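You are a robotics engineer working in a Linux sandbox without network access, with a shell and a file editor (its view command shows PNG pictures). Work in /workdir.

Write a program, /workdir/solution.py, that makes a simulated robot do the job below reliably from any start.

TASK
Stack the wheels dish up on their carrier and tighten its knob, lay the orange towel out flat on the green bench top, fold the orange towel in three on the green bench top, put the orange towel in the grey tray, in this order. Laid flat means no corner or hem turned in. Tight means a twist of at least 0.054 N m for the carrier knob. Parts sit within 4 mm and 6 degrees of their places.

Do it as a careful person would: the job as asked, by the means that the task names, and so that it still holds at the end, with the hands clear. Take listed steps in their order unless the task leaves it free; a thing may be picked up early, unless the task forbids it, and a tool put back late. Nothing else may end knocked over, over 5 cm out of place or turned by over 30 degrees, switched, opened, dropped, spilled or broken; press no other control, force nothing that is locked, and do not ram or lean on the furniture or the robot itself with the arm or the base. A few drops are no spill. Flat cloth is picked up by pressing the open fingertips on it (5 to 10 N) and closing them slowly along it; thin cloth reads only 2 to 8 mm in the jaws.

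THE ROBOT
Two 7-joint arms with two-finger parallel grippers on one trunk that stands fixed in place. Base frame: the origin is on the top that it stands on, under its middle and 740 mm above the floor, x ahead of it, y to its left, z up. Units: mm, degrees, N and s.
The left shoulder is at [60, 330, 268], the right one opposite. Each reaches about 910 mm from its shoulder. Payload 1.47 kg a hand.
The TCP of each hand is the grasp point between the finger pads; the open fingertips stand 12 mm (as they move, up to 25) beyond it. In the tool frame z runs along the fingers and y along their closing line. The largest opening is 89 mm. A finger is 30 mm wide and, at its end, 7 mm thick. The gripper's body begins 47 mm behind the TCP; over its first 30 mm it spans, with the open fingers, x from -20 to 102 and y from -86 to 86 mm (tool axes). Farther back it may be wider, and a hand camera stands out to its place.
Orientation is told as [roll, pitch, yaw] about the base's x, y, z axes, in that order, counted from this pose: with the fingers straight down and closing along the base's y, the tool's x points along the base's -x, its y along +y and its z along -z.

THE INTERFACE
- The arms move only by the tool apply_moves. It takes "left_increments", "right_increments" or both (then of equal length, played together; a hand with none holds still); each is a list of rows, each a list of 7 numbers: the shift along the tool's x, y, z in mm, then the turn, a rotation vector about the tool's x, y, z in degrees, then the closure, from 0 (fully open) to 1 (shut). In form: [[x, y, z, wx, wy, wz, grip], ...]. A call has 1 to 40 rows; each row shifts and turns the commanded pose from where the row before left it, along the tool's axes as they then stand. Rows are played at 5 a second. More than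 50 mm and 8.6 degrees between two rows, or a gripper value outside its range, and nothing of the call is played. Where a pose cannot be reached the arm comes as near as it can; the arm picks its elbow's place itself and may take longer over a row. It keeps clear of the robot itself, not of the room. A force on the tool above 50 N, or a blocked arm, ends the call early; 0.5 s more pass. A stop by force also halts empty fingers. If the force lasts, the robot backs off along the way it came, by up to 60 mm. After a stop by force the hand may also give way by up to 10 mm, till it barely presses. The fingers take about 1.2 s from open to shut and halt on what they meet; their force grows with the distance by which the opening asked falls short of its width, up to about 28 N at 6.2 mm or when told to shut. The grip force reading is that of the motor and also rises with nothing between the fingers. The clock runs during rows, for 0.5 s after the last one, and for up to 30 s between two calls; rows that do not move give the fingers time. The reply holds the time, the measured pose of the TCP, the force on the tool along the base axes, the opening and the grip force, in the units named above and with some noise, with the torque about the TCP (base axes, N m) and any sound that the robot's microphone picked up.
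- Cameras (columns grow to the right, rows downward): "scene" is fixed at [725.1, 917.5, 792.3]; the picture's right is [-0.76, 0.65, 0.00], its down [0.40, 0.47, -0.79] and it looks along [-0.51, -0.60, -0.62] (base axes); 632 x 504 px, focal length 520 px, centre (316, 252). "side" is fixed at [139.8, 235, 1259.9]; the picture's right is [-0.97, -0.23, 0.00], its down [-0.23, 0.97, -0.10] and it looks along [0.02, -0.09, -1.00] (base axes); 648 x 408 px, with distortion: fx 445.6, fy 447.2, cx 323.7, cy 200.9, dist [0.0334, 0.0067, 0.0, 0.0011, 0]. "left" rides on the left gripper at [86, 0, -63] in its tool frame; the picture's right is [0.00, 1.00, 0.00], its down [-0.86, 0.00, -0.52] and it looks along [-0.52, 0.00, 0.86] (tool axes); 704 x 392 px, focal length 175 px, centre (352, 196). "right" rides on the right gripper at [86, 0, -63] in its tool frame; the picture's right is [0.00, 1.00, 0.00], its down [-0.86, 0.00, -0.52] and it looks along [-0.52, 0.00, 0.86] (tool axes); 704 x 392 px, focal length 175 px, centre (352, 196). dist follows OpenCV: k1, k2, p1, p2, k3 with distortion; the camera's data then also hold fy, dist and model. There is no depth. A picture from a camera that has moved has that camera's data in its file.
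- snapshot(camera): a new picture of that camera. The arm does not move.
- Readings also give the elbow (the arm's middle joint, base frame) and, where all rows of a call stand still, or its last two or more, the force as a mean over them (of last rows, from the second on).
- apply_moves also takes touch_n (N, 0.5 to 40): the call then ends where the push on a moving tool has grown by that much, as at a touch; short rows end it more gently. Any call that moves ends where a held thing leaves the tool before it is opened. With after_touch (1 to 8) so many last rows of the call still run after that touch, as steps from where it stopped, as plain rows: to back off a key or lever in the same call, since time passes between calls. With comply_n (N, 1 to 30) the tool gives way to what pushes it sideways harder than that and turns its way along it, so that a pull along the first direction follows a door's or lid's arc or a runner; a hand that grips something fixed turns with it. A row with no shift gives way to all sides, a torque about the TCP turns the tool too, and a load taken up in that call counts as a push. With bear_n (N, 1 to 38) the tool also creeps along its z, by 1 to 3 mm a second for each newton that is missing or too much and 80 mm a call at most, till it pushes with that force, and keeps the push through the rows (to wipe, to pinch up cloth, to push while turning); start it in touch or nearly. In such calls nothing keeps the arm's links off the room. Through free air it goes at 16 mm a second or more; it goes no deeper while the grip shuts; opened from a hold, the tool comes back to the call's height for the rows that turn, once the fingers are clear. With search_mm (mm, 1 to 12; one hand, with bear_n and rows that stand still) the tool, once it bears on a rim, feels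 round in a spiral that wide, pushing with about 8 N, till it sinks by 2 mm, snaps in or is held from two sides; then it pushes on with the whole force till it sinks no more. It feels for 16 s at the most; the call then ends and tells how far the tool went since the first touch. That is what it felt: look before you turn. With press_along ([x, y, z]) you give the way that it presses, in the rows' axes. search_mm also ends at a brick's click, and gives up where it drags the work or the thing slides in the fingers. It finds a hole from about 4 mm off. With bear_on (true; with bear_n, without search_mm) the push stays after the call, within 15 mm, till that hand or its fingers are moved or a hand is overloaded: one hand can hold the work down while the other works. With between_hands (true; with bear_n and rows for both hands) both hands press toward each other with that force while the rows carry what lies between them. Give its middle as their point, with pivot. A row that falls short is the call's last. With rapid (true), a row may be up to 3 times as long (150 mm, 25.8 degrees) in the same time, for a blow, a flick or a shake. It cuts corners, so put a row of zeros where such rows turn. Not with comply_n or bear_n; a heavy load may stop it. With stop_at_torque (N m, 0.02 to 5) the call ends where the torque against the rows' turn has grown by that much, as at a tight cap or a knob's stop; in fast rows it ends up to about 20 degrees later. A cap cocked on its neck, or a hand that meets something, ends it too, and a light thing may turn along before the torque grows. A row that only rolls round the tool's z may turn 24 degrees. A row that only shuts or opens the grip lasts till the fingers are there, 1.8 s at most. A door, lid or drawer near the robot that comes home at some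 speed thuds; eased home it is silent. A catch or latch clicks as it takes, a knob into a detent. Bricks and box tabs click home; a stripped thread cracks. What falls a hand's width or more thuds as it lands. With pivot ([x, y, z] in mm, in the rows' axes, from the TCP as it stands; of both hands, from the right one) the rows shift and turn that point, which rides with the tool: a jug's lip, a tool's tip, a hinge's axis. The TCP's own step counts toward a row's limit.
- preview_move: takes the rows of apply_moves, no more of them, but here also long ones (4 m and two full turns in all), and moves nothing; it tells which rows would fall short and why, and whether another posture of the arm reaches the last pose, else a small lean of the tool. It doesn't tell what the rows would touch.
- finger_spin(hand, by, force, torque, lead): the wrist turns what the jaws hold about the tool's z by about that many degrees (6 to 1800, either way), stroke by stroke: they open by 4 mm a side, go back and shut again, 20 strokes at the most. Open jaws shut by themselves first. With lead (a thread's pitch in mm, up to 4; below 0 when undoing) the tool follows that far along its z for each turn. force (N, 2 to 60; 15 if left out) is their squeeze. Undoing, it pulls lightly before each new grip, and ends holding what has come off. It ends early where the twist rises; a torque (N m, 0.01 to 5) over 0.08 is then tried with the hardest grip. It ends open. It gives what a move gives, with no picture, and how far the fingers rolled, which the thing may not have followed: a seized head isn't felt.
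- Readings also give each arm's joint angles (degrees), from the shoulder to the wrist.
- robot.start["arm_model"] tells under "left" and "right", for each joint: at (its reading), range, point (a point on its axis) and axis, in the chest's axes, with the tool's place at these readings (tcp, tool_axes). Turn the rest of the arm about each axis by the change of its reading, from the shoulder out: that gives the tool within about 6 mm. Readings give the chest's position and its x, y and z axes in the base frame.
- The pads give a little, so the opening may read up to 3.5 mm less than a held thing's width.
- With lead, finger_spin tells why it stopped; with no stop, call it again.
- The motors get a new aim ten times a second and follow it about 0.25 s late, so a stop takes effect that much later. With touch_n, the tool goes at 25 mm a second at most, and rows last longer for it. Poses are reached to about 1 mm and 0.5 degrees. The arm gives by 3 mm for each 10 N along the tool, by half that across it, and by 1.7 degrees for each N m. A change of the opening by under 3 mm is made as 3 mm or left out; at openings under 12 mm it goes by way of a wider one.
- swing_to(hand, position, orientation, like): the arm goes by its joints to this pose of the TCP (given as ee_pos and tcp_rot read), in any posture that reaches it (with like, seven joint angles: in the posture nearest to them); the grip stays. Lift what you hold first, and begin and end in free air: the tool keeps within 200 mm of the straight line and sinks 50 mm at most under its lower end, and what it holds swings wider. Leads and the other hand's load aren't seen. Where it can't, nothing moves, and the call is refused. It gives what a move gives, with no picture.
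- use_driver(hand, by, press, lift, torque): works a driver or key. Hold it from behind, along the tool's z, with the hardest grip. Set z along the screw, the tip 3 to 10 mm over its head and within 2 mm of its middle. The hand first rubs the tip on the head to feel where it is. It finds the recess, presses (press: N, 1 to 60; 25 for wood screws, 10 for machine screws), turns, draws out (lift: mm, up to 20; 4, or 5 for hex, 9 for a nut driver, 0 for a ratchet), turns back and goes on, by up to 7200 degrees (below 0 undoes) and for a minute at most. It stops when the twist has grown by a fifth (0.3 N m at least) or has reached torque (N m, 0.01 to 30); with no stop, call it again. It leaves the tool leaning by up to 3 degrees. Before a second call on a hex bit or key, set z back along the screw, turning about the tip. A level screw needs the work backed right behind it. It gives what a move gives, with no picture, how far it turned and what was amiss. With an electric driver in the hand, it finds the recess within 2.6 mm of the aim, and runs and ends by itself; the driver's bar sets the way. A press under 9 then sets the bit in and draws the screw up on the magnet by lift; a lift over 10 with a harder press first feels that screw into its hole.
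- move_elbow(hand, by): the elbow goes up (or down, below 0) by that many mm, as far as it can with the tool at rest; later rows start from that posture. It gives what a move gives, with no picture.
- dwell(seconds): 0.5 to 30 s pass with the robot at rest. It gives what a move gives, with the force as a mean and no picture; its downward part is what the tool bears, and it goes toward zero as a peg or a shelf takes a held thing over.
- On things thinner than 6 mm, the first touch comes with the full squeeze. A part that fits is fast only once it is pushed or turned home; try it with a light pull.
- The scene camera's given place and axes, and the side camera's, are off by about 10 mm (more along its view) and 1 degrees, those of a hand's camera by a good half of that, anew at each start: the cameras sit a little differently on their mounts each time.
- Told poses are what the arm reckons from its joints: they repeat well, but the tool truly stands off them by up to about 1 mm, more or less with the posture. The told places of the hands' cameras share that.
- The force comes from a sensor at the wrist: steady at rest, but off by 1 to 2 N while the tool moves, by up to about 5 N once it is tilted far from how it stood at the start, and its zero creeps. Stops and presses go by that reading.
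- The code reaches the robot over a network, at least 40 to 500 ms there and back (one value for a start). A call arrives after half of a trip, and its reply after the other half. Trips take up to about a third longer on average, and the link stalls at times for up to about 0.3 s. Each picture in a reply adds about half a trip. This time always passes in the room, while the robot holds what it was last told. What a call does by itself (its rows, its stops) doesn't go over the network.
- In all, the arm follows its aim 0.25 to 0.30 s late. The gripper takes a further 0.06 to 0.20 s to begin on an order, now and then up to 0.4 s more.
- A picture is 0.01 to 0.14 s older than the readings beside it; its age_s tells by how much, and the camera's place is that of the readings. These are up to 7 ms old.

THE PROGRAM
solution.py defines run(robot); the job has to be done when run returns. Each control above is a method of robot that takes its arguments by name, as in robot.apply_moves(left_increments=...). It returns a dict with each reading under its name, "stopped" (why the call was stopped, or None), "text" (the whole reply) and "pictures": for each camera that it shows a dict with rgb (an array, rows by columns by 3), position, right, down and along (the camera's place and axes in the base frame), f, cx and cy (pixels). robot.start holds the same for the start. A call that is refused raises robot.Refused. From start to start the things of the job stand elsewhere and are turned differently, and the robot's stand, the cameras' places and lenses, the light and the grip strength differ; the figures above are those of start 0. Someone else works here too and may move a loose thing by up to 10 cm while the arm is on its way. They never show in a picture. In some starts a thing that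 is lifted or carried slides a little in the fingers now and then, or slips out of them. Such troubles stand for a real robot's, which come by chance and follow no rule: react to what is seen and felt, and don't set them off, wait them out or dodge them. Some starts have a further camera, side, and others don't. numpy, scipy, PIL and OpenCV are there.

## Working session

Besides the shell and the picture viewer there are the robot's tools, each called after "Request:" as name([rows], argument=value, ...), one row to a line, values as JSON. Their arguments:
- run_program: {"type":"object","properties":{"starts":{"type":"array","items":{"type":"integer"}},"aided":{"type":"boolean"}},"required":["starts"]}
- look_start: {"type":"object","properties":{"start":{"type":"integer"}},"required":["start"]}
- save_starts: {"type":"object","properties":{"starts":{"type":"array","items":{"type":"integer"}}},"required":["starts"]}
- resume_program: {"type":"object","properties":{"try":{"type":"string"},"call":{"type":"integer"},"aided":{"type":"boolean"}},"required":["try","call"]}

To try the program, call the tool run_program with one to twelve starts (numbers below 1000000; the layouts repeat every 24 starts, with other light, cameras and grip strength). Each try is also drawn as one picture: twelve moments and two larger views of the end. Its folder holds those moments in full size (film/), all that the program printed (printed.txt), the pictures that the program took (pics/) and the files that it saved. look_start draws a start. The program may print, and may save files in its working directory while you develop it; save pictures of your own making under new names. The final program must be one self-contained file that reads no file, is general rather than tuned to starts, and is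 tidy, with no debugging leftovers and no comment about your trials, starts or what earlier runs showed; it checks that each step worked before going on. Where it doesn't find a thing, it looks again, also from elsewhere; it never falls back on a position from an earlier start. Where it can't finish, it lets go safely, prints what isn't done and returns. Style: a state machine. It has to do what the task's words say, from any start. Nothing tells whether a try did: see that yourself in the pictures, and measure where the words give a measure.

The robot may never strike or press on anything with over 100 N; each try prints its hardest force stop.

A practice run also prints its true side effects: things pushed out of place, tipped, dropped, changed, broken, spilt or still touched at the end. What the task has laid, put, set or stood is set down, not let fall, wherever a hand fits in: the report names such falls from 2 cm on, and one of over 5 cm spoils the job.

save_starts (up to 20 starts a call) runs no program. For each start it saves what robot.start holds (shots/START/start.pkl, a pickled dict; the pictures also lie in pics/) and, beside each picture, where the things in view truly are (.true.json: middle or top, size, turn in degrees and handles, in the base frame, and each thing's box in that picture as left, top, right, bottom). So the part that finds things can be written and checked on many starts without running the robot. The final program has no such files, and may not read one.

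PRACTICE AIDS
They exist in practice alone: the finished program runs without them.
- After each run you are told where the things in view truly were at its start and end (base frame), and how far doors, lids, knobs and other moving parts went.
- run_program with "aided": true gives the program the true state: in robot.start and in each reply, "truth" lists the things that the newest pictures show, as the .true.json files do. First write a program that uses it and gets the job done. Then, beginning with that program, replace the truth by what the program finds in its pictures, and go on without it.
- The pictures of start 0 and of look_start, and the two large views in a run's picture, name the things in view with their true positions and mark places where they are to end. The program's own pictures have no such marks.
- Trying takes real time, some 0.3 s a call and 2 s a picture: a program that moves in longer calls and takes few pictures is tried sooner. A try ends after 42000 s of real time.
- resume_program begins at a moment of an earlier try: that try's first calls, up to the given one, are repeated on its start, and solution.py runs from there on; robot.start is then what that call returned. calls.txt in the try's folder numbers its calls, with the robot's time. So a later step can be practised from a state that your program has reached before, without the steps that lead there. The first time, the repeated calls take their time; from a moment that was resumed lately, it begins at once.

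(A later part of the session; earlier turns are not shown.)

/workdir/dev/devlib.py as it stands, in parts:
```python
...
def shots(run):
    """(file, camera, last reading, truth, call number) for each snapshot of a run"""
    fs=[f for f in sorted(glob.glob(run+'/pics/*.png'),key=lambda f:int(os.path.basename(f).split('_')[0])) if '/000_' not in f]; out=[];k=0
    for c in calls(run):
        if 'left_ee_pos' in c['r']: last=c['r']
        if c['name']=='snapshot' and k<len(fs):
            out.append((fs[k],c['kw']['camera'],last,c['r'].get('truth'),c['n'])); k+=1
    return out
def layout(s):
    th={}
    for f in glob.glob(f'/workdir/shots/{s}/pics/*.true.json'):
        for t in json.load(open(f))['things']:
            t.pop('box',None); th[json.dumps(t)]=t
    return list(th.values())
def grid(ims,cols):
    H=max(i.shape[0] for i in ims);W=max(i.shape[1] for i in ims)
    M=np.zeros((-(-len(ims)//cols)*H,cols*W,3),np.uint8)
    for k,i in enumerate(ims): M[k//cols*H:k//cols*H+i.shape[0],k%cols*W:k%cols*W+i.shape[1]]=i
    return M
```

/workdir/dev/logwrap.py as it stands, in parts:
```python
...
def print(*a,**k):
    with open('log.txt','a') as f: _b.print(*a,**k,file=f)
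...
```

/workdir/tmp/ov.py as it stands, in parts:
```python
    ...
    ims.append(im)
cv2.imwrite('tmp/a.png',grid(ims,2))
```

```bash
cd /workdir && cat src/b_vision.py && cat dev/logwrap.py dev/devlib.py dev/mont.py
```

```text
# ------------------------------------------------------------------------------------ vision

class View:
    """A picture with its camera, corrected by `mount` (shift and rotation vector, camera axes)."""

    def __init__(self, picture, mount=np.zeros(6)):
        self.picture = picture
        self.position, self.axes = mounted(*told_place(picture), mount)
        self.focal = np.array([picture["f"], picture.get("fy", picture["f"])])
        self.middle = np.array([picture["cx"], picture["cy"]]) - 0.5
        image = cv2.GaussianBlur(np.asarray(picture["rgb"], np.float32), (0, 0), 0.7)
        self.red, self.green, self.blue = cv2.split(image)

    def project(self, points):
        local = (points - self.position) @ self.axes
        return self.middle + self.focal * local[..., :2] / np.maximum(local[..., 2:], 1.0)

    def on_plane(self, pixels, z):
        """Where the rays through these pixels meet the level z, in plan."""
        flat = (np.asarray(pixels, float) - self.middle) / self.focal
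        rays = flat @ self.axes[:, :2].T + self.axes[:, 2]
        return self.position[:2] + rays[..., :2] * (z - self.position[2]) / np.minimum(rays[..., 2:], -1e-3)

    def sample(self, image, points, outside=np.nan):
        pixels = np.clip(self.project(points), -1e4, 1e4).astype(np.float32)
        grid = pixels.reshape(pixels.shape[0], -1, 2)
        values = cv2.remap(np.asarray(image, np.float32), grid, None, cv2.INTER_LINEAR, borderValue=outside)
        return values.reshape(pixels.shape[:-1])

    def greenness(self):
        return np.clip(np.minimum(2 * self.green - self.red - self.blue, 5 * (self.green - self.red)), 0, None)

    def warmth(self):
        return (self.red - self.green - 0.6 * np.maximum(self.green - self.blue, 0)) / (self.red + 15)

    def bench_mask(self):
        return (self.greenness() > 0.17 * self.green + 2) & (self.blue > 0.55 * self.green) & (self.green > 35)

    def hub_mask(self):
        return (self.blue < 0.6 * self.green - 8) & (self.green > 0.76 * self.red) & (self.green < 1.1 * self.red)

    def knob_mask(self):
        return (self.warmth() > 0.28) & (self.green - self.blue < 0.16 * (self.red - self.blue))

    def towel_mask(self):
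        return self.warmth() > 0.15


def told_place(picture):
    axes = np.column_stack([picture["right"], picture["down"], picture["along"]])
    return np.array(picture["position"], float), axes


def mounted(position, axes, mount):
    return position + axes @ mount[:3], axes @ Rotation.from_rotvec(mount[3:], degrees=True).as_matrix()


def blobs(mask, least):
    """The pixels (column, row) of each patch of the mask, the largest first."""
    _, labels, stats, _ = cv2.connectedComponentsWithStats(mask.astype(np.uint8))
    sizes = stats[1:, cv2.CC_STAT_AREA]
    return [np.argwhere(labels == index + 1)[:, ::-1] for index in np.argsort(-sizes)[:20] if sizes[index] >= least]


def level_grid(low, high, cell, z):
    x, y = np.meshgrid(np.arange(low[0], high[0], cell), np.arange(low[1], high[1], cell))
    return np.stack([x, y, np.full_like(x, z)], -1)


Fit = namedtuple("Fit", "centre angle grown share")


def round_rim(radius):
    normals = compass(np.arange(0.0, 360.0, 4.0))
    return radius * normals, normals


def oblong_rim(long_side, short_side):
    points, normals = [], []
    for angle in (0.0, 90.0, 180.0, 270.0):
        for t in np.linspace(-0.85, 0.85, 22):
            points.append((compass(angle) + t * compass(angle + 90)) * [long_side / 2, short_side / 2])
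            normals.append(compass(angle))
    return np.array(points), np.array(normals)


def turned(points, angle):
    return np.asarray(points) @ np.array([compass(angle), compass(angle + 90)])


def fit_prism(view, feature, rim, heights, centre, angle=0.0, reach=8.0):
    """Fit the silhouette of an upright prism to where `feature` falls off most steeply outward."""
    centre, grown, share = np.array(centre[:2], float), 0.0, 0.0
    for span in (reach, reach / 2, 0.0):
        arms, normals = turned(rim[0], angle), turned(rim[1], angle)
        facing = ((view.position[:2] - centre - arms) * normals).sum(1) > 0
        points = np.column_stack([centre + arms, np.where(facing, *heights)])
        outward = np.column_stack([normals, np.zeros(len(normals))])
        per_mm = np.maximum(length(view.project(points + outward) - view.project(points)), 0.1)
        offsets = np.maximum(span, 2.5 / per_mm)[:, None] * np.linspace(-1, 1, 41)
        profile = view.sample(feature, points[:, None] + offsets[..., None] * outward[:, None])
        fall = np.nan_to_num(profile[:, :-4] - profile[:, 4:]).clip(0)
        steepest = fall.argmax(1)
        near = np.abs(offsets[:, 2:-2] - offsets[np.arange(len(fall)), steepest + 2][:, None]) * per_mm[:, None] < 2.0
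        mass = (fall - 0.5 * fall.max(1, keepdims=True)).clip(0) * near + 1e-9
        found = (mass * offsets[:, 2:-2]).sum(1) / mass.sum(1)
        slope = fall.max(1) / ((offsets[:, 4] - offsets[:, 0]) * per_mm)
        clear = slope > max(0.3 * np.percentile(slope, 75), 2.5)
        if clear.sum() < 12:
            return Fit(centre, angle, grown, 0.0)
        lever = np.radians(arms[:, 0] * normals[:, 1] - arms[:, 1] * normals[:, 0])
        terms = np.column_stack([normals, lever, np.ones(len(normals))])
        change, scale = np.zeros(4), np.maximum(0.5, 0.6 / per_mm)
        for softness in (8.0, 4.0, 2.0, 1.0, 1.0, 1.0):
            weights = clear / scale ** 2 / (1 + ((found - terms @ change) / (softness * scale)) ** 2) ** 2
            prior = np.diag([1e-6, 1e-6, 1e-6, 0.02 * weights.sum() + 1e-6])
            change = np.linalg.solve(terms.T * weights @ terms + prior, terms.T * weights @ found)
        centre, angle, grown = centre + change[:2], angle + change[2], change[3]
        share = np.mean(clear & (np.abs(found - terms @ change) < 1.6 * scale))
    return Fit(centre, angle, grown, share)


def fit_hub(view, centre, z=HUB_HEIGHT):
    return fit_prism(view, view.red + view.green - 1.5 * view.blue, round_rim(HUB_RADIUS), (z, z), centre, reach=6.0)


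def fit_knob(view, centre, z=0.0):
    return fit_prism(view, view.red - view.green, round_rim(KNOB_RADIUS), (z, z + KNOB_HEIGHT), centre, reach=6.0)


def fit_foot(view, centre):
    return fit_prism(view, -view.green - 2 * view.greenness(), round_rim(FOOT_RADIUS), (0.0, FOOT_HEIGHT), centre)


class Bench:
    """The outline of the green top, as far as the views show it."""

    def __init__(self, views):
        points = [view.on_plane(patch, 0.0) for view in views for patch in blobs(view.bench_mask(), 1500)]
        if not points:
            raise Setback("the bench top is not in view")
        points = np.concatenate(points)
        points = points[length(points) < 1500].astype(np.float32)
        self.corners = cv2.convexHull(points)[:, 0].astype(float)
        self.inward = turned(unit(np.roll(self.corners, -1, 0) - self.corners), 90.0)
        self.low, self.high = self.corners.min(0), self.corners.max(0)

    def margin(self, points):
        """How far inside the outline the points lie."""
        return (points[..., :2] @ self.inward.T - (self.corners * self.inward).sum(1)).min(-1)


def find_hubs(view, bench):
    """Fits of the yellow hubs of wheels that lie on the bench."""
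    fits = []
    for patch in blobs(view.hub_mask(), 25):
        points = view.on_plane(patch, HUB_HEIGHT)
        centre = (points.min(0) + points.max(0)) / 2
        if bench.margin(centre) > -10 and 28 < np.ptp(points, axis=0).max() < 65:
            fit = fit_hub(view, centre)
            if fit.share > 0.6 and abs(fit.grown) < 2.5 and all(length(fit.centre - f.centre) > 30 for f in fits):
                fits.append(fit)
    return fits


def find_knob(view, bench):
    fits = []
    for patch in blobs(view.knob_mask(), 15):
        points = view.on_plane(patch, KNOB_HEIGHT / 2)
        if bench.margin(points.mean(0)) > -10 and 18 < np.ptp(points, axis=0).max() < 75:
            fit = fit_knob(view, points.mean(0))
            top = np.column_stack([fit.centre + round_rim(10.0)[0], np.full(90, KNOB_HEIGHT)])
            if fit.share > 0.55 and abs(fit.grown) < 3.0 and view.sample(view.knob_mask(), top, 0.0).mean() > 0.7:
                fits.append(fit)
    return max(fits, key=lambda fit: fit.share, default=None)


def find_foot(view, bench):
    """The fit of the carrier's dark round foot."""
    cell = 3.0
    grid = level_grid(bench.low, bench.high, cell, 0.0)
    plain = ~view.bench_mask() & ~view.towel_mask() & (view.green < 135)
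    covered = np.minimum(view.sample(plain, grid, 0.0), view.sample(plain, grid + [0, 0, FOOT_HEIGHT], 0.0)) > 0.5
    covered = cv2.morphologyEx(covered.astype(np.uint8), cv2.MORPH_CLOSE, np.ones((7, 7)))
    depth = cell * cv2.distanceTransform(covered * (bench.margin(grid) > 0).astype(np.uint8), cv2.DIST_L2, 5)
    peaks = (depth == cv2.dilate(depth, np.ones((9, 9)))) & (np.abs(depth - FOOT_RADIUS) < 9)
    fits = [fit_foot(view, point) for point in grid[peaks][:25]
            if min(block.gap(point) for block in TRUNK + PEDESTALS) > FOOT_RADIUS - 10]
    return max((fit for fit in fits if fit.share > 0.55 and abs(fit.grown) < 3.0),
               key=lambda fit: fit.share, default=None)


def find_tray(view, bench):
    cell = 6.0
    grid = level_grid(bench.low, bench.high, cell, TRAY_HEIGHT - 5)
    grey = ~view.bench_mask() & (view.green > 40) & (np.abs(view.red - view.blue) < 0.3 * view.green)
    evidence = view.sample(grey * 1.0 - view.bench_mask(), grid, 0.0) * (bench.margin(grid) > 0)
    patch = level_grid((-216, -216), (217, 217), cell, 0.0)
    best = (-math.inf, None, None)
    for angle in np.arange(-90.0, 90.0, 4.0):
        gap = Block((0, 0), 0.0, 0.0, (TRAY_LENGTH / 2, TRAY_WIDTH / 2), angle).gap(patch)
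        inside, around = gap < 0, (gap >= 0) & (gap < 22)
        match = cv2.filter2D(evidence, -1, inside / inside.sum() - around / around.sum(), borderType=0)
        if match.max() > best[0]:
            best = (match.max(), grid.reshape(-1, 3)[match.argmax()], angle)
    fit = fit_prism(view, -150 * view.greenness() / (view.green + 20), oblong_rim(TRAY_LENGTH, TRAY_WIDTH),
                    (0.0, TRAY_HEIGHT), best[1], best[2], reach=20.0)
    return fit if best[0] > 1.1 and fit.share > 0.5 and abs(fit.grown) < 8.0 else None


class HandEye:
    """Works out how the hand cameras really sit, from hubs seen from several poses."""

    SPREAD = np.array([6.0, 6.0, 8.0, 0.8, 0.8, 0.8])

    def __init__(self):
        self.mount = {hand: np.zeros(6) for hand in HANDS}
        self.marks = {hand: [] for hand in HANDS}
        self.sightings = {hand: [] for hand in HANDS}

    def is_known(self, hand):
        return len(self.sightings[hand]) >= 2 * len(self.marks[hand]) + 2

    def learn(self, hand, view, fits):
        marks = self.marks[hand]
        for fit in fits:
            if fit.share < 0.85:
                continue
            gate = (0.03 if self.is_known(hand) else 0.12) * length(at_height(fit.centre, 0) - view.position)
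            gaps = [length(mark - fit.centre) for mark in marks] + [gate]
            index = int(np.argmin(gaps))
            if index == len(marks):
                marks.append(fit.centre)
            pixel = view.project(at_height(fit.centre, HUB_HEIGHT))
            self.sightings[hand].append((index, *told_place(view.picture), pixel))
        if len(self.sightings[hand]) > len(marks):
            self.solve(hand, view)

    def solve(self, hand, lens):
        index, positions, axes, pixels = (np.array(column) for column in zip(*self.sightings[hand]))

        def misses(unknowns):
            places, turns = mounted(positions, axes, unknowns[:6])
            hubs = np.column_stack([unknowns[6:].reshape(-1, 2)[index], np.full(len(index), HUB_HEIGHT)])
            local = ((hubs - places)[:, None] @ turns)[:, 0]
            miss = (lens.middle + lens.focal * local[:, :2] / local[:, 2:] - pixels) / (0.25 + 40.0 / local[:, 2:])
            return np.concatenate([miss.ravel(), unknowns[:6] / self.SPREAD])

        guess = np.concatenate([self.mount[hand], np.ravel(self.marks[hand])])
        answer = least_squares(misses, guess, loss="soft_l1", f_scale=2.0, max_nfev=25).x
        self.mount[hand], self.marks[hand] = answer[:6], list(answer[6:].reshape(-1, 2))

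import os as _os, json as _json, time as _time, builtins as _b
_t0=_time.time()
def print(*a,**k):
    with open('log.txt','a') as f: _b.print(*a,**k,file=f)
class _Logged:
    def __init__(s,r): s._r=r; s.start=r.start; s.Refused=r.Refused; s.truth=r.start.get('truth'); s.n=0; s._w('start',{},r.start)
    def _w(s,name,kw,r):
        if r.get('truth'): s.truth=r['truth']
        with open('calls.json','a') as f: f.write(_json.dumps(dict(n=s.n,name=name,kw=kw,wall=round(_time.time()-_t0,1),r={k:v for k,v in r.items() if k!='pictures'}),default=lambda o:o.tolist())+'\n')
    def __getattr__(s,name):
        fn=getattr(s._r,name)
        def call(**kw):
            s.n+=1; r=fn(**kw); s._w(name,kw,r); return r
        return call
_run=run
def run(robot):
    try: _run(_Logged(robot))
    except Exception:
        import traceback; print(traceback.format_exc()); raise
import sys,glob,json,os,pickle,numpy as np,cv2
np.set_printoptions(precision=1,suppress=True,linewidth=200)
def load():
    import types
    m=types.ModuleType('sol'); sys.modules['sol']=m
    for f in sorted(glob.glob('/workdir/src/[a-z]_*.py')): exec(compile(open(f).read(),f,'exec'),m.__dict__)
    return m
def pic(f):
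    d=json.load(open(f[:-4]+'.json')); d={k:(np.array(v) if isinstance(v,list) else v) for k,v in d.items()}; d['rgb']=cv2.imread(f)[:,:,::-1].copy(); return d
def calls(run): return [json.loads(l) for l in open(run+'/calls.json')]
def shots(run):
    """(file, camera, last reading, truth, call number) for each snapshot of a run"""
    fs=[f for f in sorted(glob.glob(run+'/pics/*.png'),key=lambda f:int(os.path.basename(f).split('_')[0])) if '/000_' not in f]; out=[];k=0
    for c in calls(run):
        if 'left_ee_pos' in c['r']: last=c['r']
        if c['name']=='snapshot' and k<len(fs):
            out.append((fs[k],c['kw']['camera'],last,c['r'].get('truth'),c['n'])); k+=1
    return out
def layout(s):
    th={}
    for f in glob.glob(f'/workdir/shots/{s}/pics/*.true.json'):
        for t in json.load(open(f))['things']:
            t.pop('box',None); th[json.dumps(t)]=t
    return list(th.values())
def grid(ims,cols):
    H=max(i.shape[0] for i in ims);W=max(i.shape[1] for i in ims)
    M=np.zeros((-(-len(ims)//cols)*H,cols*W,3),np.uint8)
    for k,i in enumerate(ims): M[k//cols*H:k//cols*H+i.shape[0],k%cols*W:k%cols*W+i.shape[1]]=i
    return M
import sys,glob,numpy as np,cv2,os
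# usage: mont.py out cols scale files...
out,cols,sc=sys.argv[1],int(sys.argv[2]),float(sys.argv[3]); fs=sys.argv[4:]
ims=[]
for f in fs:
    im=cv2.imread(f); im=cv2.resize(im,None,fx=sc,fy=sc,interpolation=cv2.INTER_AREA if sc<1 else cv2.INTER_CUBIC)
    cv2.putText(im,os.path.basename(f)[:-4],(4,14),0,0.5,(255,255,255),1,cv2.LINE_AA); ims.append(im)
H=max(i.shape[0] for i in ims);W=max(i.shape[1] for i in ims)
rows=-(-len(ims)//cols); M=np.zeros((rows*H,cols*W,3),np.uint8)
for k,i in enumerate(ims): M[k//cols*H:k//cols*H+i.shape[0],k%cols*W:k%cols*W+i.shape[1]]=i
cv2.imwrite(out,M)
```

```bash
cd /workdir && cat dev/base0.py dev/e2.py dev/e3.py && cat tmp/v1.py && ls runs/004_start8 runs/004_start8/pics runs/003_start8/pics
```

```text
import math, time, pickle
import numpy as np, cv2
from scipy.spatial.transform import Rotation as Rot
R0=np.diag([-1.,1.,-1.])
def rot(rpy): return Rot.from_euler('xyz',rpy,degrees=True).as_matrix()@R0
def rpy(R): return Rot.from_matrix(R@R0).as_euler('xyz',degrees=True)
def down(yaw,pitch=0.,roll=0.): return rot([roll,pitch,yaw])
np.set_printoptions(precision=1,suppress=True,linewidth=200)
class Bot:
    def __init__(s,robot):
        s.r=robot; s.last=robot.start; s.truth=robot.start.get('truth')
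        s.grip={h:(1. if robot.start[h+'_finger_force']>3 else 1-robot.start[h+'_gripper_width']/89) for h in('left','right')}
        s.t0=time.time()
    def pos(s,h): return np.array(s.last[h+'_ee_pos'],float)
    def R(s,h): return rot(s.last[h+'_tcp_rot'])
    def take(s,r,tag='',hs=()):
        if 'left_ee_pos' in r: s.last=r
        if r.get('truth'): s.truth=r['truth']
        for h in hs:
            print(f"[{r['clock']:.1f}|{time.time()-s.t0:.0f}] {tag} {h} p={r[h+'_ee_pos']} r={r[h+'_tcp_rot']} F={r[h+'_contact_force']} T={r[h+'_wrist_torque']} w={r[h+'_gripper_width']} g={r[h+'_finger_force']} stop={r['stopped']}")
        return r
    def rows(s,h,ways,n=None):
        p,R,g=s.pos(h),s.R(h),s.grip[h]; out=[]
        for w in ways:
            q=np.array(w.get('p',p),float)+np.array(w.get('d',(0,0,0)),float); Q=w.get('R',R); g2=w.get('g',g)
            rv=Rot.from_matrix(R.T@Q).as_rotvec()
            k=w.get('n') or max(1,math.ceil(np.linalg.norm(q-p)/w.get('v',40)),math.ceil(np.degrees(np.linalg.norm(rv))/8))
            for i in range(k):
                Ri=R@Rot.from_rotvec(rv*i/k).as_matrix()
                out.append([*map(float,Ri.T@(q-p)/k),*map(float,np.degrees(rv)/k),float(np.clip(g+(g2-g)*(i+1)/k,0,1))])
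            p,R,g=q,Q,g2
        return out
    def move(s,tag='',left=None,right=None,**kw):
        rows={h:s.rows(h,w if isinstance(w,list) else [w]) for h,w in(('left',left),('right',right)) if w is not None}
        n=max(map(len,rows.values()))
        for h in rows: rows[h]+=[[0]*6+[rows[h][-1][6]]]*(n-len(rows[h]))
        for i in range(0,n,40):
            r=s.r.apply_moves(**{h+'_increments':v[i:i+40] for h,v in rows.items()},**kw)
            for h in rows: s.grip[h]=rows[h][i:i+40][-1][6]
            s.take(r,tag,rows)
            if r['stopped']: break
        return r
    def go(s,h,tag='',kw={},**w): return s.move(tag,**{h:w},**kw)
    def snap(s,c):
        r=s.r.snapshot(camera=c); s.take(r); return r['pictures'][c]
    def things(s,name): return [t for t in s.truth if t['name']==name]
SH={'left':np.array([60.,330]),'right':np.array([60.,-330])}
def az(h,p): d=np.array(p[:2])-SH[h]; return math.degrees(math.atan2(d[1],d[0]))
def ang(v): return math.degrees(math.atan2(v[1],v[0]))
def unit(v): v=np.array(v,float); return v/np.linalg.norm(v)
def tip(w): return 12+math.sqrt(55**2-(w/2-8.98)**2)-42.04
def G(w): return 1-w/88.9
def swing(b,h,p,yaw,g,pitch=0):
    p0=b.pos(h); y0=rpy(b.R(h)); p=np.array(p,float)
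    j7=b.last[h+'_joint angles'][6]; ps0=(y0[2]-az(h,p0))%360
    est=180+j7 if h=='left' else 180-j7
    ps0+=360*round((est-ps0)/360)
    ps1=(yaw-az(h,p))%360
    a0=az(h,p0)+ps0; a1=az(h,p)+ps1
    n=max(1,math.ceil(math.hypot(a1-a0,pitch-y0[1])/22),math.ceil(np.linalg.norm(p-p0)/70))
    return [dict(p=p0+(p-p0)*t,R=down(a0+(a1-a0)*t,y0[1]+(pitch-y0[1])*t),g=g,n=1) for t in np.arange(1,n+1)/n]
def towel(b):
    t=b.things('orange towel'); print('   TOWEL',{k:v for k,v in t[0].items() if k in('own_corners','lies_open','top_z')} if t else None); return t[0] if t else None
def run(robot):
    b=Bot(robot); print('wall',time.time())
    t=towel(b); c=np.array(t['own_corners'])[:,:2]
    A=t['centre'][0] in (350,339)
    cl,cr=c[2],c[3]; e=unit(cl-cr); n=np.array([e[1],-e[0]])
    if A:
        gl=cl-e*18-n*20; gr=cr+e*18-n*20; yl=ang(n)-90; yr=ang(n)+90; fl,fr=-90,90
    else:
        gl=cl-e*25-n*12; gr=cr+e*25-n*12; yl=yr=ang(n)+180; fl=fr=180
    b.move('over',left=swing(b,'left',[*gl,130],yl,G(34)),right=swing(b,'right',[gr[0]-50,gr[1]-120,130],yr,G(34)),rapid=True)
    b.move('low',left=dict(p=[*gl,40]),right=[dict(p=[*gr,130]),dict(p=[*gr,40])])
    b.snap('left'); b.snap('right')
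    r=b.go('left','touch',d=[0,0,-20],v=4,kw=dict(touch_n=5)); print(r['text'][:300])
    r=b.go('left','pinch',g=1,n=8,kw=dict(bear_n=7)); print(r['text'][:300])
    b.go('right','press',p=[*gr,24],v=5)
    b.go('right','pinch',g=1,n=6)
    b.move('lift',left=dict(d=[0,0,50]),right=dict(d=[0,0,50]))
    b.snap('left'); b.snap('right'); towel(b)
    y=max(t['centre'][1],-270); x=260
    b.move('up',left=dict(p=[x,y+100,370],R=down(fl)),right=dict(p=[x,y-100,370],R=down(fr)))
    b.snap('scene'); towel(b)
    b.move('stretch',left=dict(d=[0,45,0],v=5),right=dict(d=[0,-45,0],v=5),touch_n=2.5)
    b.snap('scene'); towel(b); b.snap('left')
    yl,yr=b.pos('left')[1]-3,b.pos('right')[1]+3
    f=lambda y:[dict(p=[200,y,330]),dict(p=[470,y,50],v=25),dict(p=[490,y,28],v=10)]
    b.move('lay',left=f(yl),right=f(yr))
    b.snap('scene'); towel(b)
    b.move('open',left=dict(g=G(34),n=4),right=dict(g=G(34),n=4))
    b.move('up',left=dict(d=[0,0,100]),right=dict(d=[0,0,100]))
    b.move('look',left=swing(b,'left',[400,200,300],fl,G(34)),right=swing(b,'right',[300,y,160],180,0,31),rapid=True)
    b.snap('right'); towel(b); b.snap('scene'); print('wall',time.time())
import os,random
def tool(yaw,lean=(0,0)):
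    # lean: horizontal vector (deg) toward which the wrist leans
    return Rot.from_rotvec(np.radians([-lean[1],lean[0],0])).as_matrix()@down(yaw)
def at(p,R,d=24.2): return np.array(p,float)-R[:,2]*d
def cloth(b,robot):
    w0=random.choice([34,50]); print('w0',w0)
    for rnd in range(2):
        t=towel(b); c=np.array(t['own_corners'])[:,:2]
        cl,cr=c[2],c[3]; e=unit(cl-cr); n=np.array([e[1],-e[0]])
        ins=w0/2+(3 if rnd==0 else random.choice([3,-6])); print('ins',ins)
        gl=cl-e*15-n*ins; gr=cr+e*15-n*ins; yl=ang(n)-90; yr=ang(n)+90
        if rnd==0: gl=np.array([472.,-25])
        b.move('over',left=swing(b,'left',[*(gl+e*30),100],yl,G(w0)),right=swing(b,'right',[*(gr-e*30),100],yr,G(w0)),rapid=True)
        f=lambda g:[dict(p=[*g,60]),dict(p=[*g,30],v=15),dict(p=[*g,tip(w0)-.5],v=4),dict(g=G(14),n=3),dict(g=1),dict()]
        b.move('pinch',left=f(gl),right=f(gr))
        b.move('lift',left=dict(d=[0,0,50]),right=dict(d=[0,0,50]))
        b.snap('left'); b.snap('right'); towel(b)
        y=-85; s=np.linalg.norm(gl-gr)/2-5
        P=lambda x,yy,z,yaw,l,**k:dict(p=at([x,yy,z],tool(yaw,(l,0))),R=tool(yaw,(l,0)),**k)
        b.move('up',left=P(280,y+s,350,-90,20),right=P(280,y-s,350,90,20))
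        b.move('stretch',left=dict(d=[0,150-s,0],v=4),right=dict(d=[0,s-150,0],v=4),touch_n=1.5)
        b.snap('scene'); towel(b)
        yl,yr=b.pos('left')[1]-2,b.pos('right')[1]+2
        f=lambda y,a:[P(170,y,310,a,20,v=25),P(450,y,40,a,20,v=25),P(480,y,5,a,0,n=4)]
        b.move('lay',left=f(yl,-90),right=f(yr,90))
        b.snap('scene'); towel(b)
        f=[dict(g=G(50)),dict(d=[0,0,80])]
        b.move('open',left=f,right=f)
        b.move('look',left=swing(b,'left',[450,200,200],-90,G(34)),right=swing(b,'right',[340,y+50,200],90,0,31),rapid=True)
        b.snap('right'); towel(b); b.snap('scene')
def wheels(b,robot):
    W=[np.array(t['centre']) for t in b.things('dish wheel')]
    C=np.array(b.things('wheel carrier')[0]['centre']); K=np.array(b.things('carrier knob')[0]['centre'])
    h='right'; b.move('park',left=swing(b,'left',[200,700,300],180,0),rapid=True)
    for i,w in enumerate(W):
        yaw=az(h,w)+100; R=down(yaw,-22); off=R@np.array([-4,0,12.])
        b.move('over',**{h:swing(b,h,w-off+[0,0,150],yaw,0,-22)},rapid=True)
        b.move('grip',**{h:[dict(p=w-off+[0,0,30],R=R),dict(p=w-off+[0,0,8],v=12),dict(g=1),dict()]}); b.snap(h)
        b.go(h,'lift',d=[0,0,150])
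        yaw=az(h,C)+100; R=down(yaw,-22); off=R@np.array([-4,0,12.])
        b.move('carry',**{h:swing(b,h,np.array([*C[:2],165])-off,yaw,1,-22)},rapid=True)
        b.move('fine',**{h:[dict(p=np.array([*C[:2],153])-off,R=R),dict()]}); b.snap(h); print(b.things('dish wheel'))
        r=b.go(h,'down',p=np.array([*C[:2],130])-off,R=R,v=4,kw=dict(touch_n=4))
        if r['stopped']: r=b.go(h,'search',n=5,kw=dict(bear_n=8,search_mm=4)); print(r['text'])
        b.go(h,'down',p=np.array([*C[:2],42+26*i])-off,R=R,v=20)
        b.go(h,'down',d=[0,0,-20],v=4,kw=dict(touch_n=4)); b.snap(h); b.snap('scene'); print(b.things('dish wheel'))
        b.move('open',**{h:[dict(g=0),dict(p=np.array([*C[:2],175])-off)]})
    yaw=az(h,K)+100
    b.move('over',**{h:swing(b,h,[*K[:2],170],yaw,G(55))},rapid=True)
    b.move('grip',**{h:[dict(p=[*K[:2],50],R=down(yaw)),dict(p=[*K[:2],29],v=12),dict(g=1),dict()]}); b.snap(h)
    b.go(h,'lift',d=[0,0,150]); yaw=az(h,C)+180
    b.move('carry',**{h:swing(b,h,[*C[:2],175],yaw,1)},rapid=True)
    b.move('fine',**{h:[dict(p=[*C[:2],162],R=down(yaw)),dict()]}); b.snap(h); print(b.things('carrier knob'),b.things('wheel carrier'))
    b.go(h,'down',p=[*C[:2],140],R=down(yaw),v=2,kw=dict(touch_n=3)); b.snap(h); print(b.things('carrier knob'))
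    for k in range(4):
        r=b.take(robot.finger_spin(hand=h,by=720,force=15,torque=0.08,lead=1.25),'spin',[h]); print([l for l in r['text'].split('\n') if not l.startswith(('left','right_','chest'))],[k for k in r if not k.startswith(('left','right'))]); b.grip[h]=G(r[h+'_gripper_width'])
        b.snap(h); print(b.things('carrier knob'),b.things('wheel carrier'))
        if r['stopped']: break
    b.move('open',**{h:[dict(g=0),dict(d=[0,0,80])]}); b.snap(h)
def run(robot):
    b=Bot(robot); print('wall',time.time(),os.getcwd())
    (cloth if b.things('wheel carrier')[0]['centre'][1]>260 else wheels)(b,robot)
import sys,time; sys.path.insert(0,'dev')
from devlib import *
S=load()
for s in range(20):
    d=pickle.load(open(f'shots/{s}/start.pkl','rb')); L=layout(s); T=lambda n:[np.array(t['centre'][:2]) for t in L if t['name']==n and 'centre' in t]
    V=[S.View(d['pictures'][c]) for c in('left','right','scene')]; t0=time.time(); B=S.Bench(V); o=f'{s} '
    for v in V:
        e=lambda f,n:'-' if f is None else '%d/%.1f/%.1f'%(min(S.length(f.centre-t) for t in T(n)),f.grown,f.share)
        H=S.find_hubs(v,B)
        o+=f"| W{len(H)} {max([min(S.length(f.centre-t) for t in T('dish wheel')) for f in H]+[0]):.0f} K {e(S.find_knob(v,B),'carrier knob')} C {e(S.find_foot(v,B),'wheel carrier')} T {e(S.find_tray(v,B),'grey tray')} "
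    print(o,round(time.time()-t0,1))
for run in('runs/004_start13','runs/002_start8'):
    HE=S.HandEye(); h='right' if '13' in run else 'left'; fs=sorted(glob.glob(run+f'/pics/*{h}.png')); B=S.Bench([S.View(pic(run+'/pics/000_scene.png'))])
    if '002' in run:
        for f in fs[:5]:
            v=S.View(pic(f),HE.mount[h]); HE.learn(h,v,S.find_hubs(v,B))
        print(HE.mount[h],HE.marks[h])
        for f in fs[:7]:
            v=S.View(pic(f),HE.mount[h]); print(f[-12:],[(x.centre,round(x.grown,2),round(x.share,2)) for x in S.find_hubs(v,B)+[S.find_foot(v,B),S.find_knob(v,B)] if x])
runs/003_start8/pics:
000_left.json
000_left.png
000_right.json
000_right.png
000_scene.json
000_scene.png
000_side.json
000_side.png
004_left.json
004_left.png
005_right.json
005_right.png
013_left.json
013_left.png
014_right.json
014_right.png
016_scene.json
016_scene.png
018_scene.json
018_scene.png
019_left.json
019_left.png
021_scene.json
021_scene.png
026_right.json
026_right.png
027_scene.json
027_scene.png

runs/004_start8:
calls.json
calls.txt
film
film.png
log.txt
pics
printed.txt
solution.py

runs/004_start8/pics:
000_left.json
000_left.png
000_right.json
000_right.png
000_scene.json
000_scene.png
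000_side.json
000_side.png
005_left.json
005_left.png
006_right.json
006_right.png
010_scene.json
010_scene.png
013_scene.json
013_scene.png
016_right.json
016_right.png
017_scene.json
017_scene.png
022_left.json
022_left.png
023_right.json
023_right.png
027_scene.json
027_scene.png
030_scene.json
030_scene.png
034_right.json
034_right.png
035_scene.json
035_scene.png
```

View /workdir/start0/pics/000_scene.png

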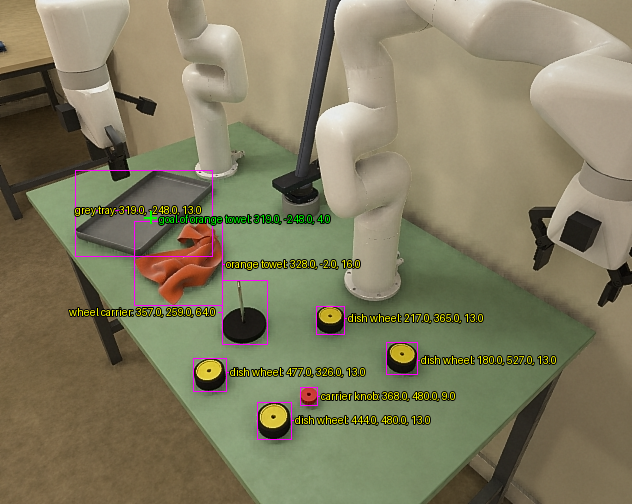

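```bash
cd /workdir && cat shots/0/pics/000_scene.true.json | head -c 5000; echo; python3 -c "
import sys; sys.path.insert(0,'dev')
from devlib import *
for s in range(20):
    L=layout(s)
    out=[]
    for t in L:
        p=t.get('middle') or t.get('top')
        out.append('%s(%d,%d)'%(t['name'].replace('the ','')[:9],p[0],p[1])+(' a%d'%t['turn'] if 'tray' in t['name'] else ''))
    print(s,' '.join(out))
" 2>&1 | head -40
```

```text
{"time_s": 0.0, "things": [{"name": "wheel carrier", "centre": [357.0, 259.0, 64.0], "size": [90.0, 90.0, 127.0], "yaw": -33.0, "tilt": 0, "foot_top_z": [0.0, 127.0], "box": [222, 280, 267, 344]}, {"name": "dish wheel", "centre": [477.0, 326.0, 13.0], "size": [56.0, 55.0, 26.0], "yaw": -72.0, "tilt": 0, "foot_top_z": [0.0, 26.0], "box": [193, 358, 226, 391]}, {"name": "dish wheel", "centre": [444.0, 480.0, 13.0], "size": [56.0, 55.0, 26.0], "yaw": -39.0, "tilt": 0, "foot_top_z": [0.0, 26.0], "box": [257, 402, 291, 439]}, {"name": "dish wheel", "centre": [180.0, 527.0, 13.0], "size": [56.0, 55.0, 26.0], "yaw": -99.0, "tilt": 0, "foot_top_z": [0.0, 26.0], "box": [386, 342, 417, 374]}, {"name": "dish wheel", "centre": [217.0, 365.0, 13.0], "size": [56.0, 55.0, 26.0], "yaw": -43.0, "tilt": 0, "foot_top_z": [0.0, 26.0], "box": [316, 306, 344, 334]}, {"name": "carrier knob", "centre": [368.0, 480.0, 9.0], "size": [30.0, 30.0, 18.0], "yaw": 125.0, "tilt": 0, "foot_top_z": [0.0, 18.0], "box": [300, 387, 317, 405]}, {"name": "orange towel", "centre": [328.0, -2.0, 16.0], "corners": [[444.0, -60.0, 22.0], [436.0, 109.0, 1.0], [277.0, 48.0, 11.0], [268.0, -96.0, 8.0]], "top_z": 55.0, "own_corners": [[314.0, -66.0, 1.0], [235.0, -38.0, 1.0], [436.0, 109.0, 1.0], [444.0, -60.0, 22.0]], "lies_open": 0.34, "box": [134, 221, 222, 305]}, {"name": "green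 bench top", "top": [180.0, 80.0, 0.0], "size": [1290.0, 710.0], "yaw": 90.0}, {"name": "grey tray", "top": [319.0, -248.0, 4.0], "size": [190.0, 320.0], "yaw": 117.0}, {"name": "grey tray", "centre": [319.0, -248.0, 13.0], "size": [200.0, 330.0, 25.0], "yaw": 117.0, "tilt": 0, "foot_top_z": [0.0, 25.0], "box": [75, 170, 212, 256]}]}
Traceback (most recent call last):
  File "<string>", line 9, in <module>
    out.append('%s(%d,%d)'%(t['name'].replace('the ','')[:9],p[0],p[1])+(' a%d'%t['turn'] if 'tray' in t['name'] else ''))
                                                             ~^^^
TypeError: 'NoneType' object is not subscriptable
```

```bash
cd /workdir && cat > tmp/lay.py <<'EOF'
import sys; sys.path.insert(0,'dev')
from devlib import *
ims=[]
sc=0.24
for s in range(20):
    L=layout(s)
    im=np.full((int(780*sc),int(1700*sc),3),40,np.uint8)
    P=lambda p:(int((850-p[1])*sc),int((570-p[0])*sc))
    def rect(c,size,yaw):
        a=np.radians(yaw); u=np.array([np.cos(a),np.sin(a)]); v=np.array([-u[1],u[0]])
        return np.array([P(np.array(c[:2])+i*u*size[0]/2+j*v*size[1]/2) for i,j in((1,1),(1,-1),(-1,-1),(-1,1))])
    for t in L:
        if t['name']=='green bench top': cv2.fillPoly(im,[rect(t['top'],t['size'],t['yaw'])],(120,170,130))
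    for t in L:
        n=t['name']
        if n=='grey tray' and 'centre' in t: cv2.fillPoly(im,[rect(t['centre'],t['size'],t['yaw'])],(110,110,110))
        if n=='orange towel':
            cv2.fillPoly(im,[np.array([P(p) for p in t['corners']])],(40,100,230))
            for k,p in enumerate(t['own_corners']): cv2.putText(im,str(k),P(p),0,.3,(255,255,255))
        if n=='dish wheel': cv2.circle(im,P(t['centre']),int(28*sc),(0,220,240),-1)
        if n=='carrier knob': cv2.circle(im,P(t['centre']),int(15*sc),(0,0,240),-1)
        if n=='wheel carrier': cv2.circle(im,P(t['centre']),int(45*sc),(0,0,0),-1)
    for p,r in(((60,330),64),((60,-330),64),((0,0),48)): cv2.circle(im,P(p),int(r*sc),(255,255,255),-1)
    cv2.putText(im,str(s),(4,14),0,.5,(255,255,255))
    ims.append(im)
cv2.imwrite('tmp/a.png',grid(ims,4))
EOF
python3 tmp/lay.py
```

```text
(no output)
```

View /workdir/tmp/a.png

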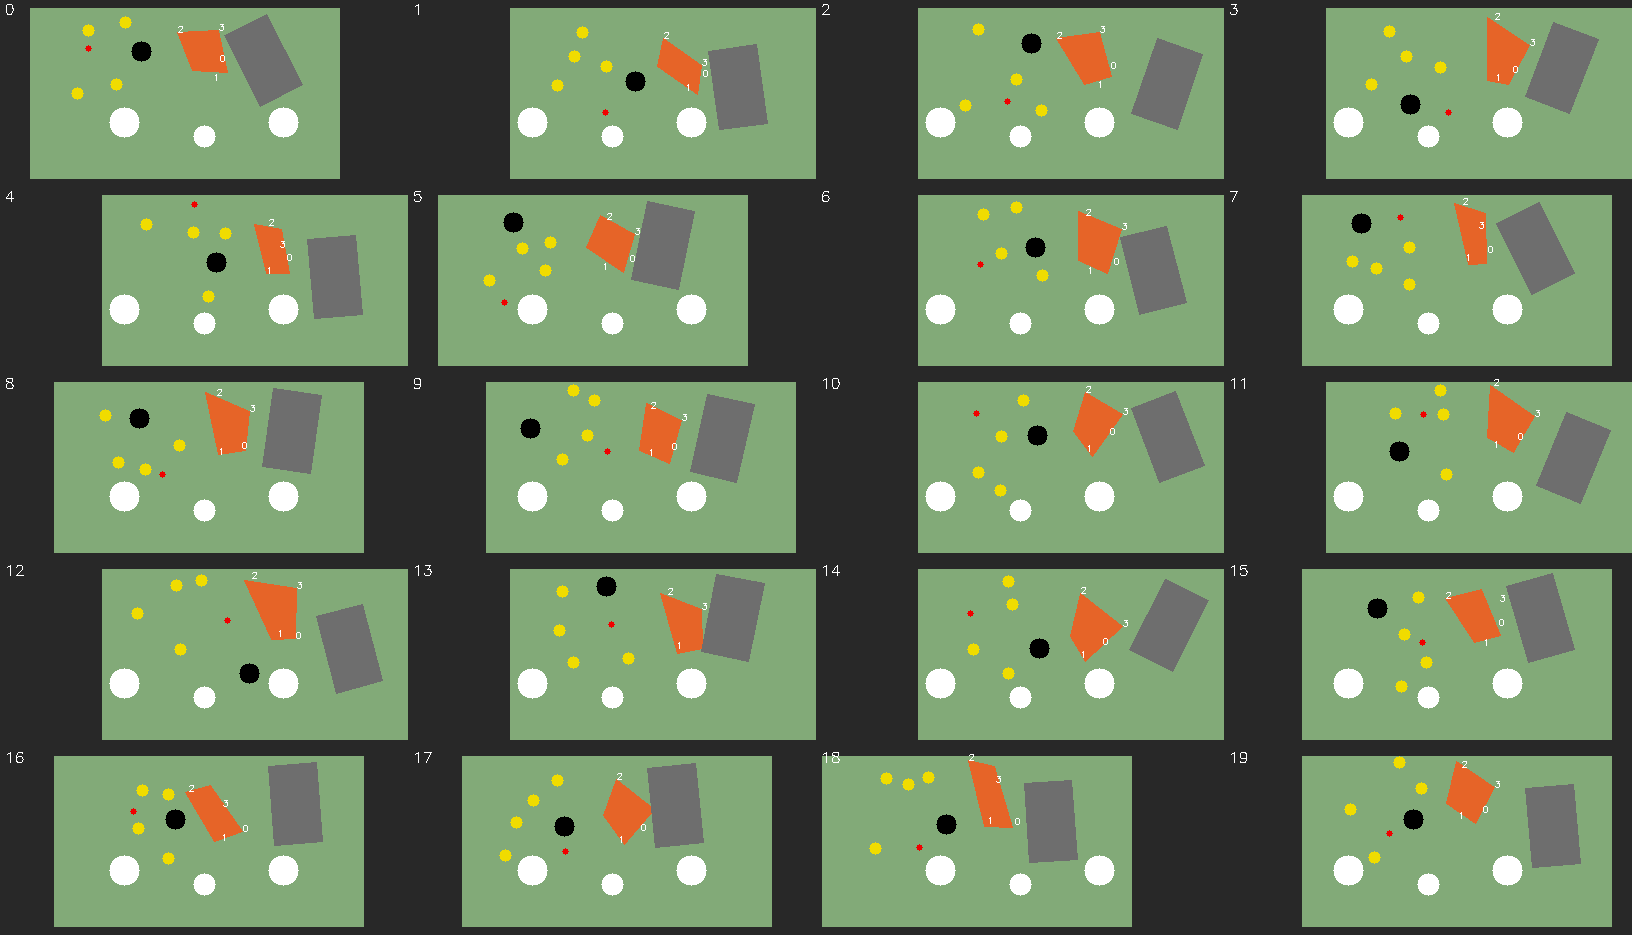

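```bash
cd /workdir && ls runs/004_start13/pics | grep png | tr '\n' ' '; grep -n -A2 "spin" runs/004_start13/log.txt | cut -c1-520 | tail -16; python3 - <<'EOF'
import sys; sys.path.insert(0,'dev')
from devlib import *
sh=[s for s in shots('runs/004_start13') if s[1]=='right']
ims=[]
for k in (0,1,2,10,11,12,13,14,18,19):
    if k<len(sh):
        im=cv2.imread(sh[k][0])[120:370,232:472]; im=cv2.resize(im,None,fx=1.3,fy=1.3); cv2.putText(im,os.path.basename(sh[k][0]),(4,14),0,.5,(255,255,255)); ims.append(im)
cv2.imwrite('tmp/a.png',grid(ims,5))
EOF
```

```text
000_left.png 000_right.png 000_scene.png 000_side.png 005_right.png 010_right.png 015_right.png 016_scene.png 021_right.png 026_right.png 031_right.png 032_scene.png 037_right.png 042_right.png 047_right.png 048_scene.png 053_right.png 059_right.png 064_right.png 065_scene.png 070_right.png 075_right.png 077_right.png 080_right.png 083_right.png 086_right.png 089_right.png 091_right.png 55:[159.7|747] spin right p=[464.2, 23.5, 154.1] r=[0.6, 0.6, -139.4] F=[-0.1, 0.3, 0.2] T=[-0.04, -0.01, 0.0] w=44.3 g=0.2 stop=None
56-['clock: 159.7', 'fingers rolled: 720.0', 'strokes: 6'] ['stopped', 'text', 'clock', 'chest position', 'chest axes', 'fingers rolled', 'strokes', 'truth', 'pictures']
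57-[{'name': 'carrier knob', 'centre': [464.0, 24.0, 130.0], 'size': [30.0, 30.0, 18.0], 'yaw': -36.0, 'tilt': 0, 'foot_top_z': [121.0, 139.0]}] [{'name': 'wheel carrier', 'centre': [464.0, 24.0, 64.0], 'size': [90.0, 90.0, 127.0], 'yaw': -158.0, 'tilt': 0, 'foot_top_z': [0.0, 127.0]}]
58:[213.4|985] spin right p=[465.0, 23.4, 152.7] r=[0.7, 0.6, -139.9] F=[-0.1, 0.1, -0.1] T=[-0.01, -0.02, -0.01] w=44.3 g=0.0 stop=None
59-['clock: 213.4', 'fingers rolled: 720.0', 'strokes: 6'] ['stopped', 'text', 'clock', 'chest position', 'chest axes', 'fingers rolled', 'strokes', 'truth', 'pictures']
60-[{'name': 'carrier knob', 'centre': [464.0, 23.0, 128.0], 'size': [30.0, 30.0, 18.0], 'yaw': -35.0, 'tilt': 0, 'foot_top_z': [119.0, 137.0]}] [{'name': 'wheel carrier', 'centre': [464.0, 23.0, 64.0], 'size': [90.0, 90.0, 127.0], 'yaw': -159.0, 'tilt': 0, 'foot_top_z': [0.0, 127.0]}]
61:[266.9|1251] spin right p=[464.8, 22.9, 150.5] r=[0.8, 0.7, -140.6] F=[0.1, 0.6, 0.1] T=[-0.08, 0.0, -0.01] w=44.3 g=0.0 stop=None
62-['clock: 266.9', 'fingers rolled: 720.0', 'strokes: 6'] ['stopped', 'text', 'clock', 'chest position', 'chest axes', 'fingers rolled', 'strokes', 'truth', 'pictures']
63-[{'name': 'carrier knob', 'centre': [464.0, 23.0, 126.0], 'size': [30.0, 30.0, 18.0], 'yaw': -35.0, 'tilt': 0, 'foot_top_z': [117.0, 135.0]}] [{'name': 'wheel carrier', 'centre': [464.0, 23.0, 64.0], 'size': [90.0, 90.0, 127.0], 'yaw': -160.0, 'tilt': 0, 'foot_top_z': [0.0, 127.0]}]
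64:[283.8|1357] spin right p=[464.3, 23.1, 150.0] r=[-0.2, 0.8, 129.3] F=[-0.4, 0.2, 0.1] T=[-0.03, -0.08, -0.02] w=44.3 g=0.1 stop=the twist at the wrist rose to the torque asked for
65-['clock: 283.8', 'fingers rolled: 107.0', 'strokes: 3', 'stopped: the twist at the wrist rose to the torque asked for'] ['stopped', 'text', 'clock', 'chest position', 'chest axes', 'fingers rolled', 'strokes', 'truth', 'pictures']
66-[{'name': 'carrier knob', 'centre': [464.0, 23.0, 126.0], 'size': [30.0, 30.0, 18.0], 'yaw': 175.0, 'tilt': 0, 'foot_top_z': [117.0, 135.0]}] [{'name': 'wheel carrier', 'centre': [464.0, 23.0, 64.0], 'size': [90.0, 90.0, 127.0], 'yaw': -159.0, 'tilt': 0, 'foot_top_z': [0.0, 127.0]}]
```

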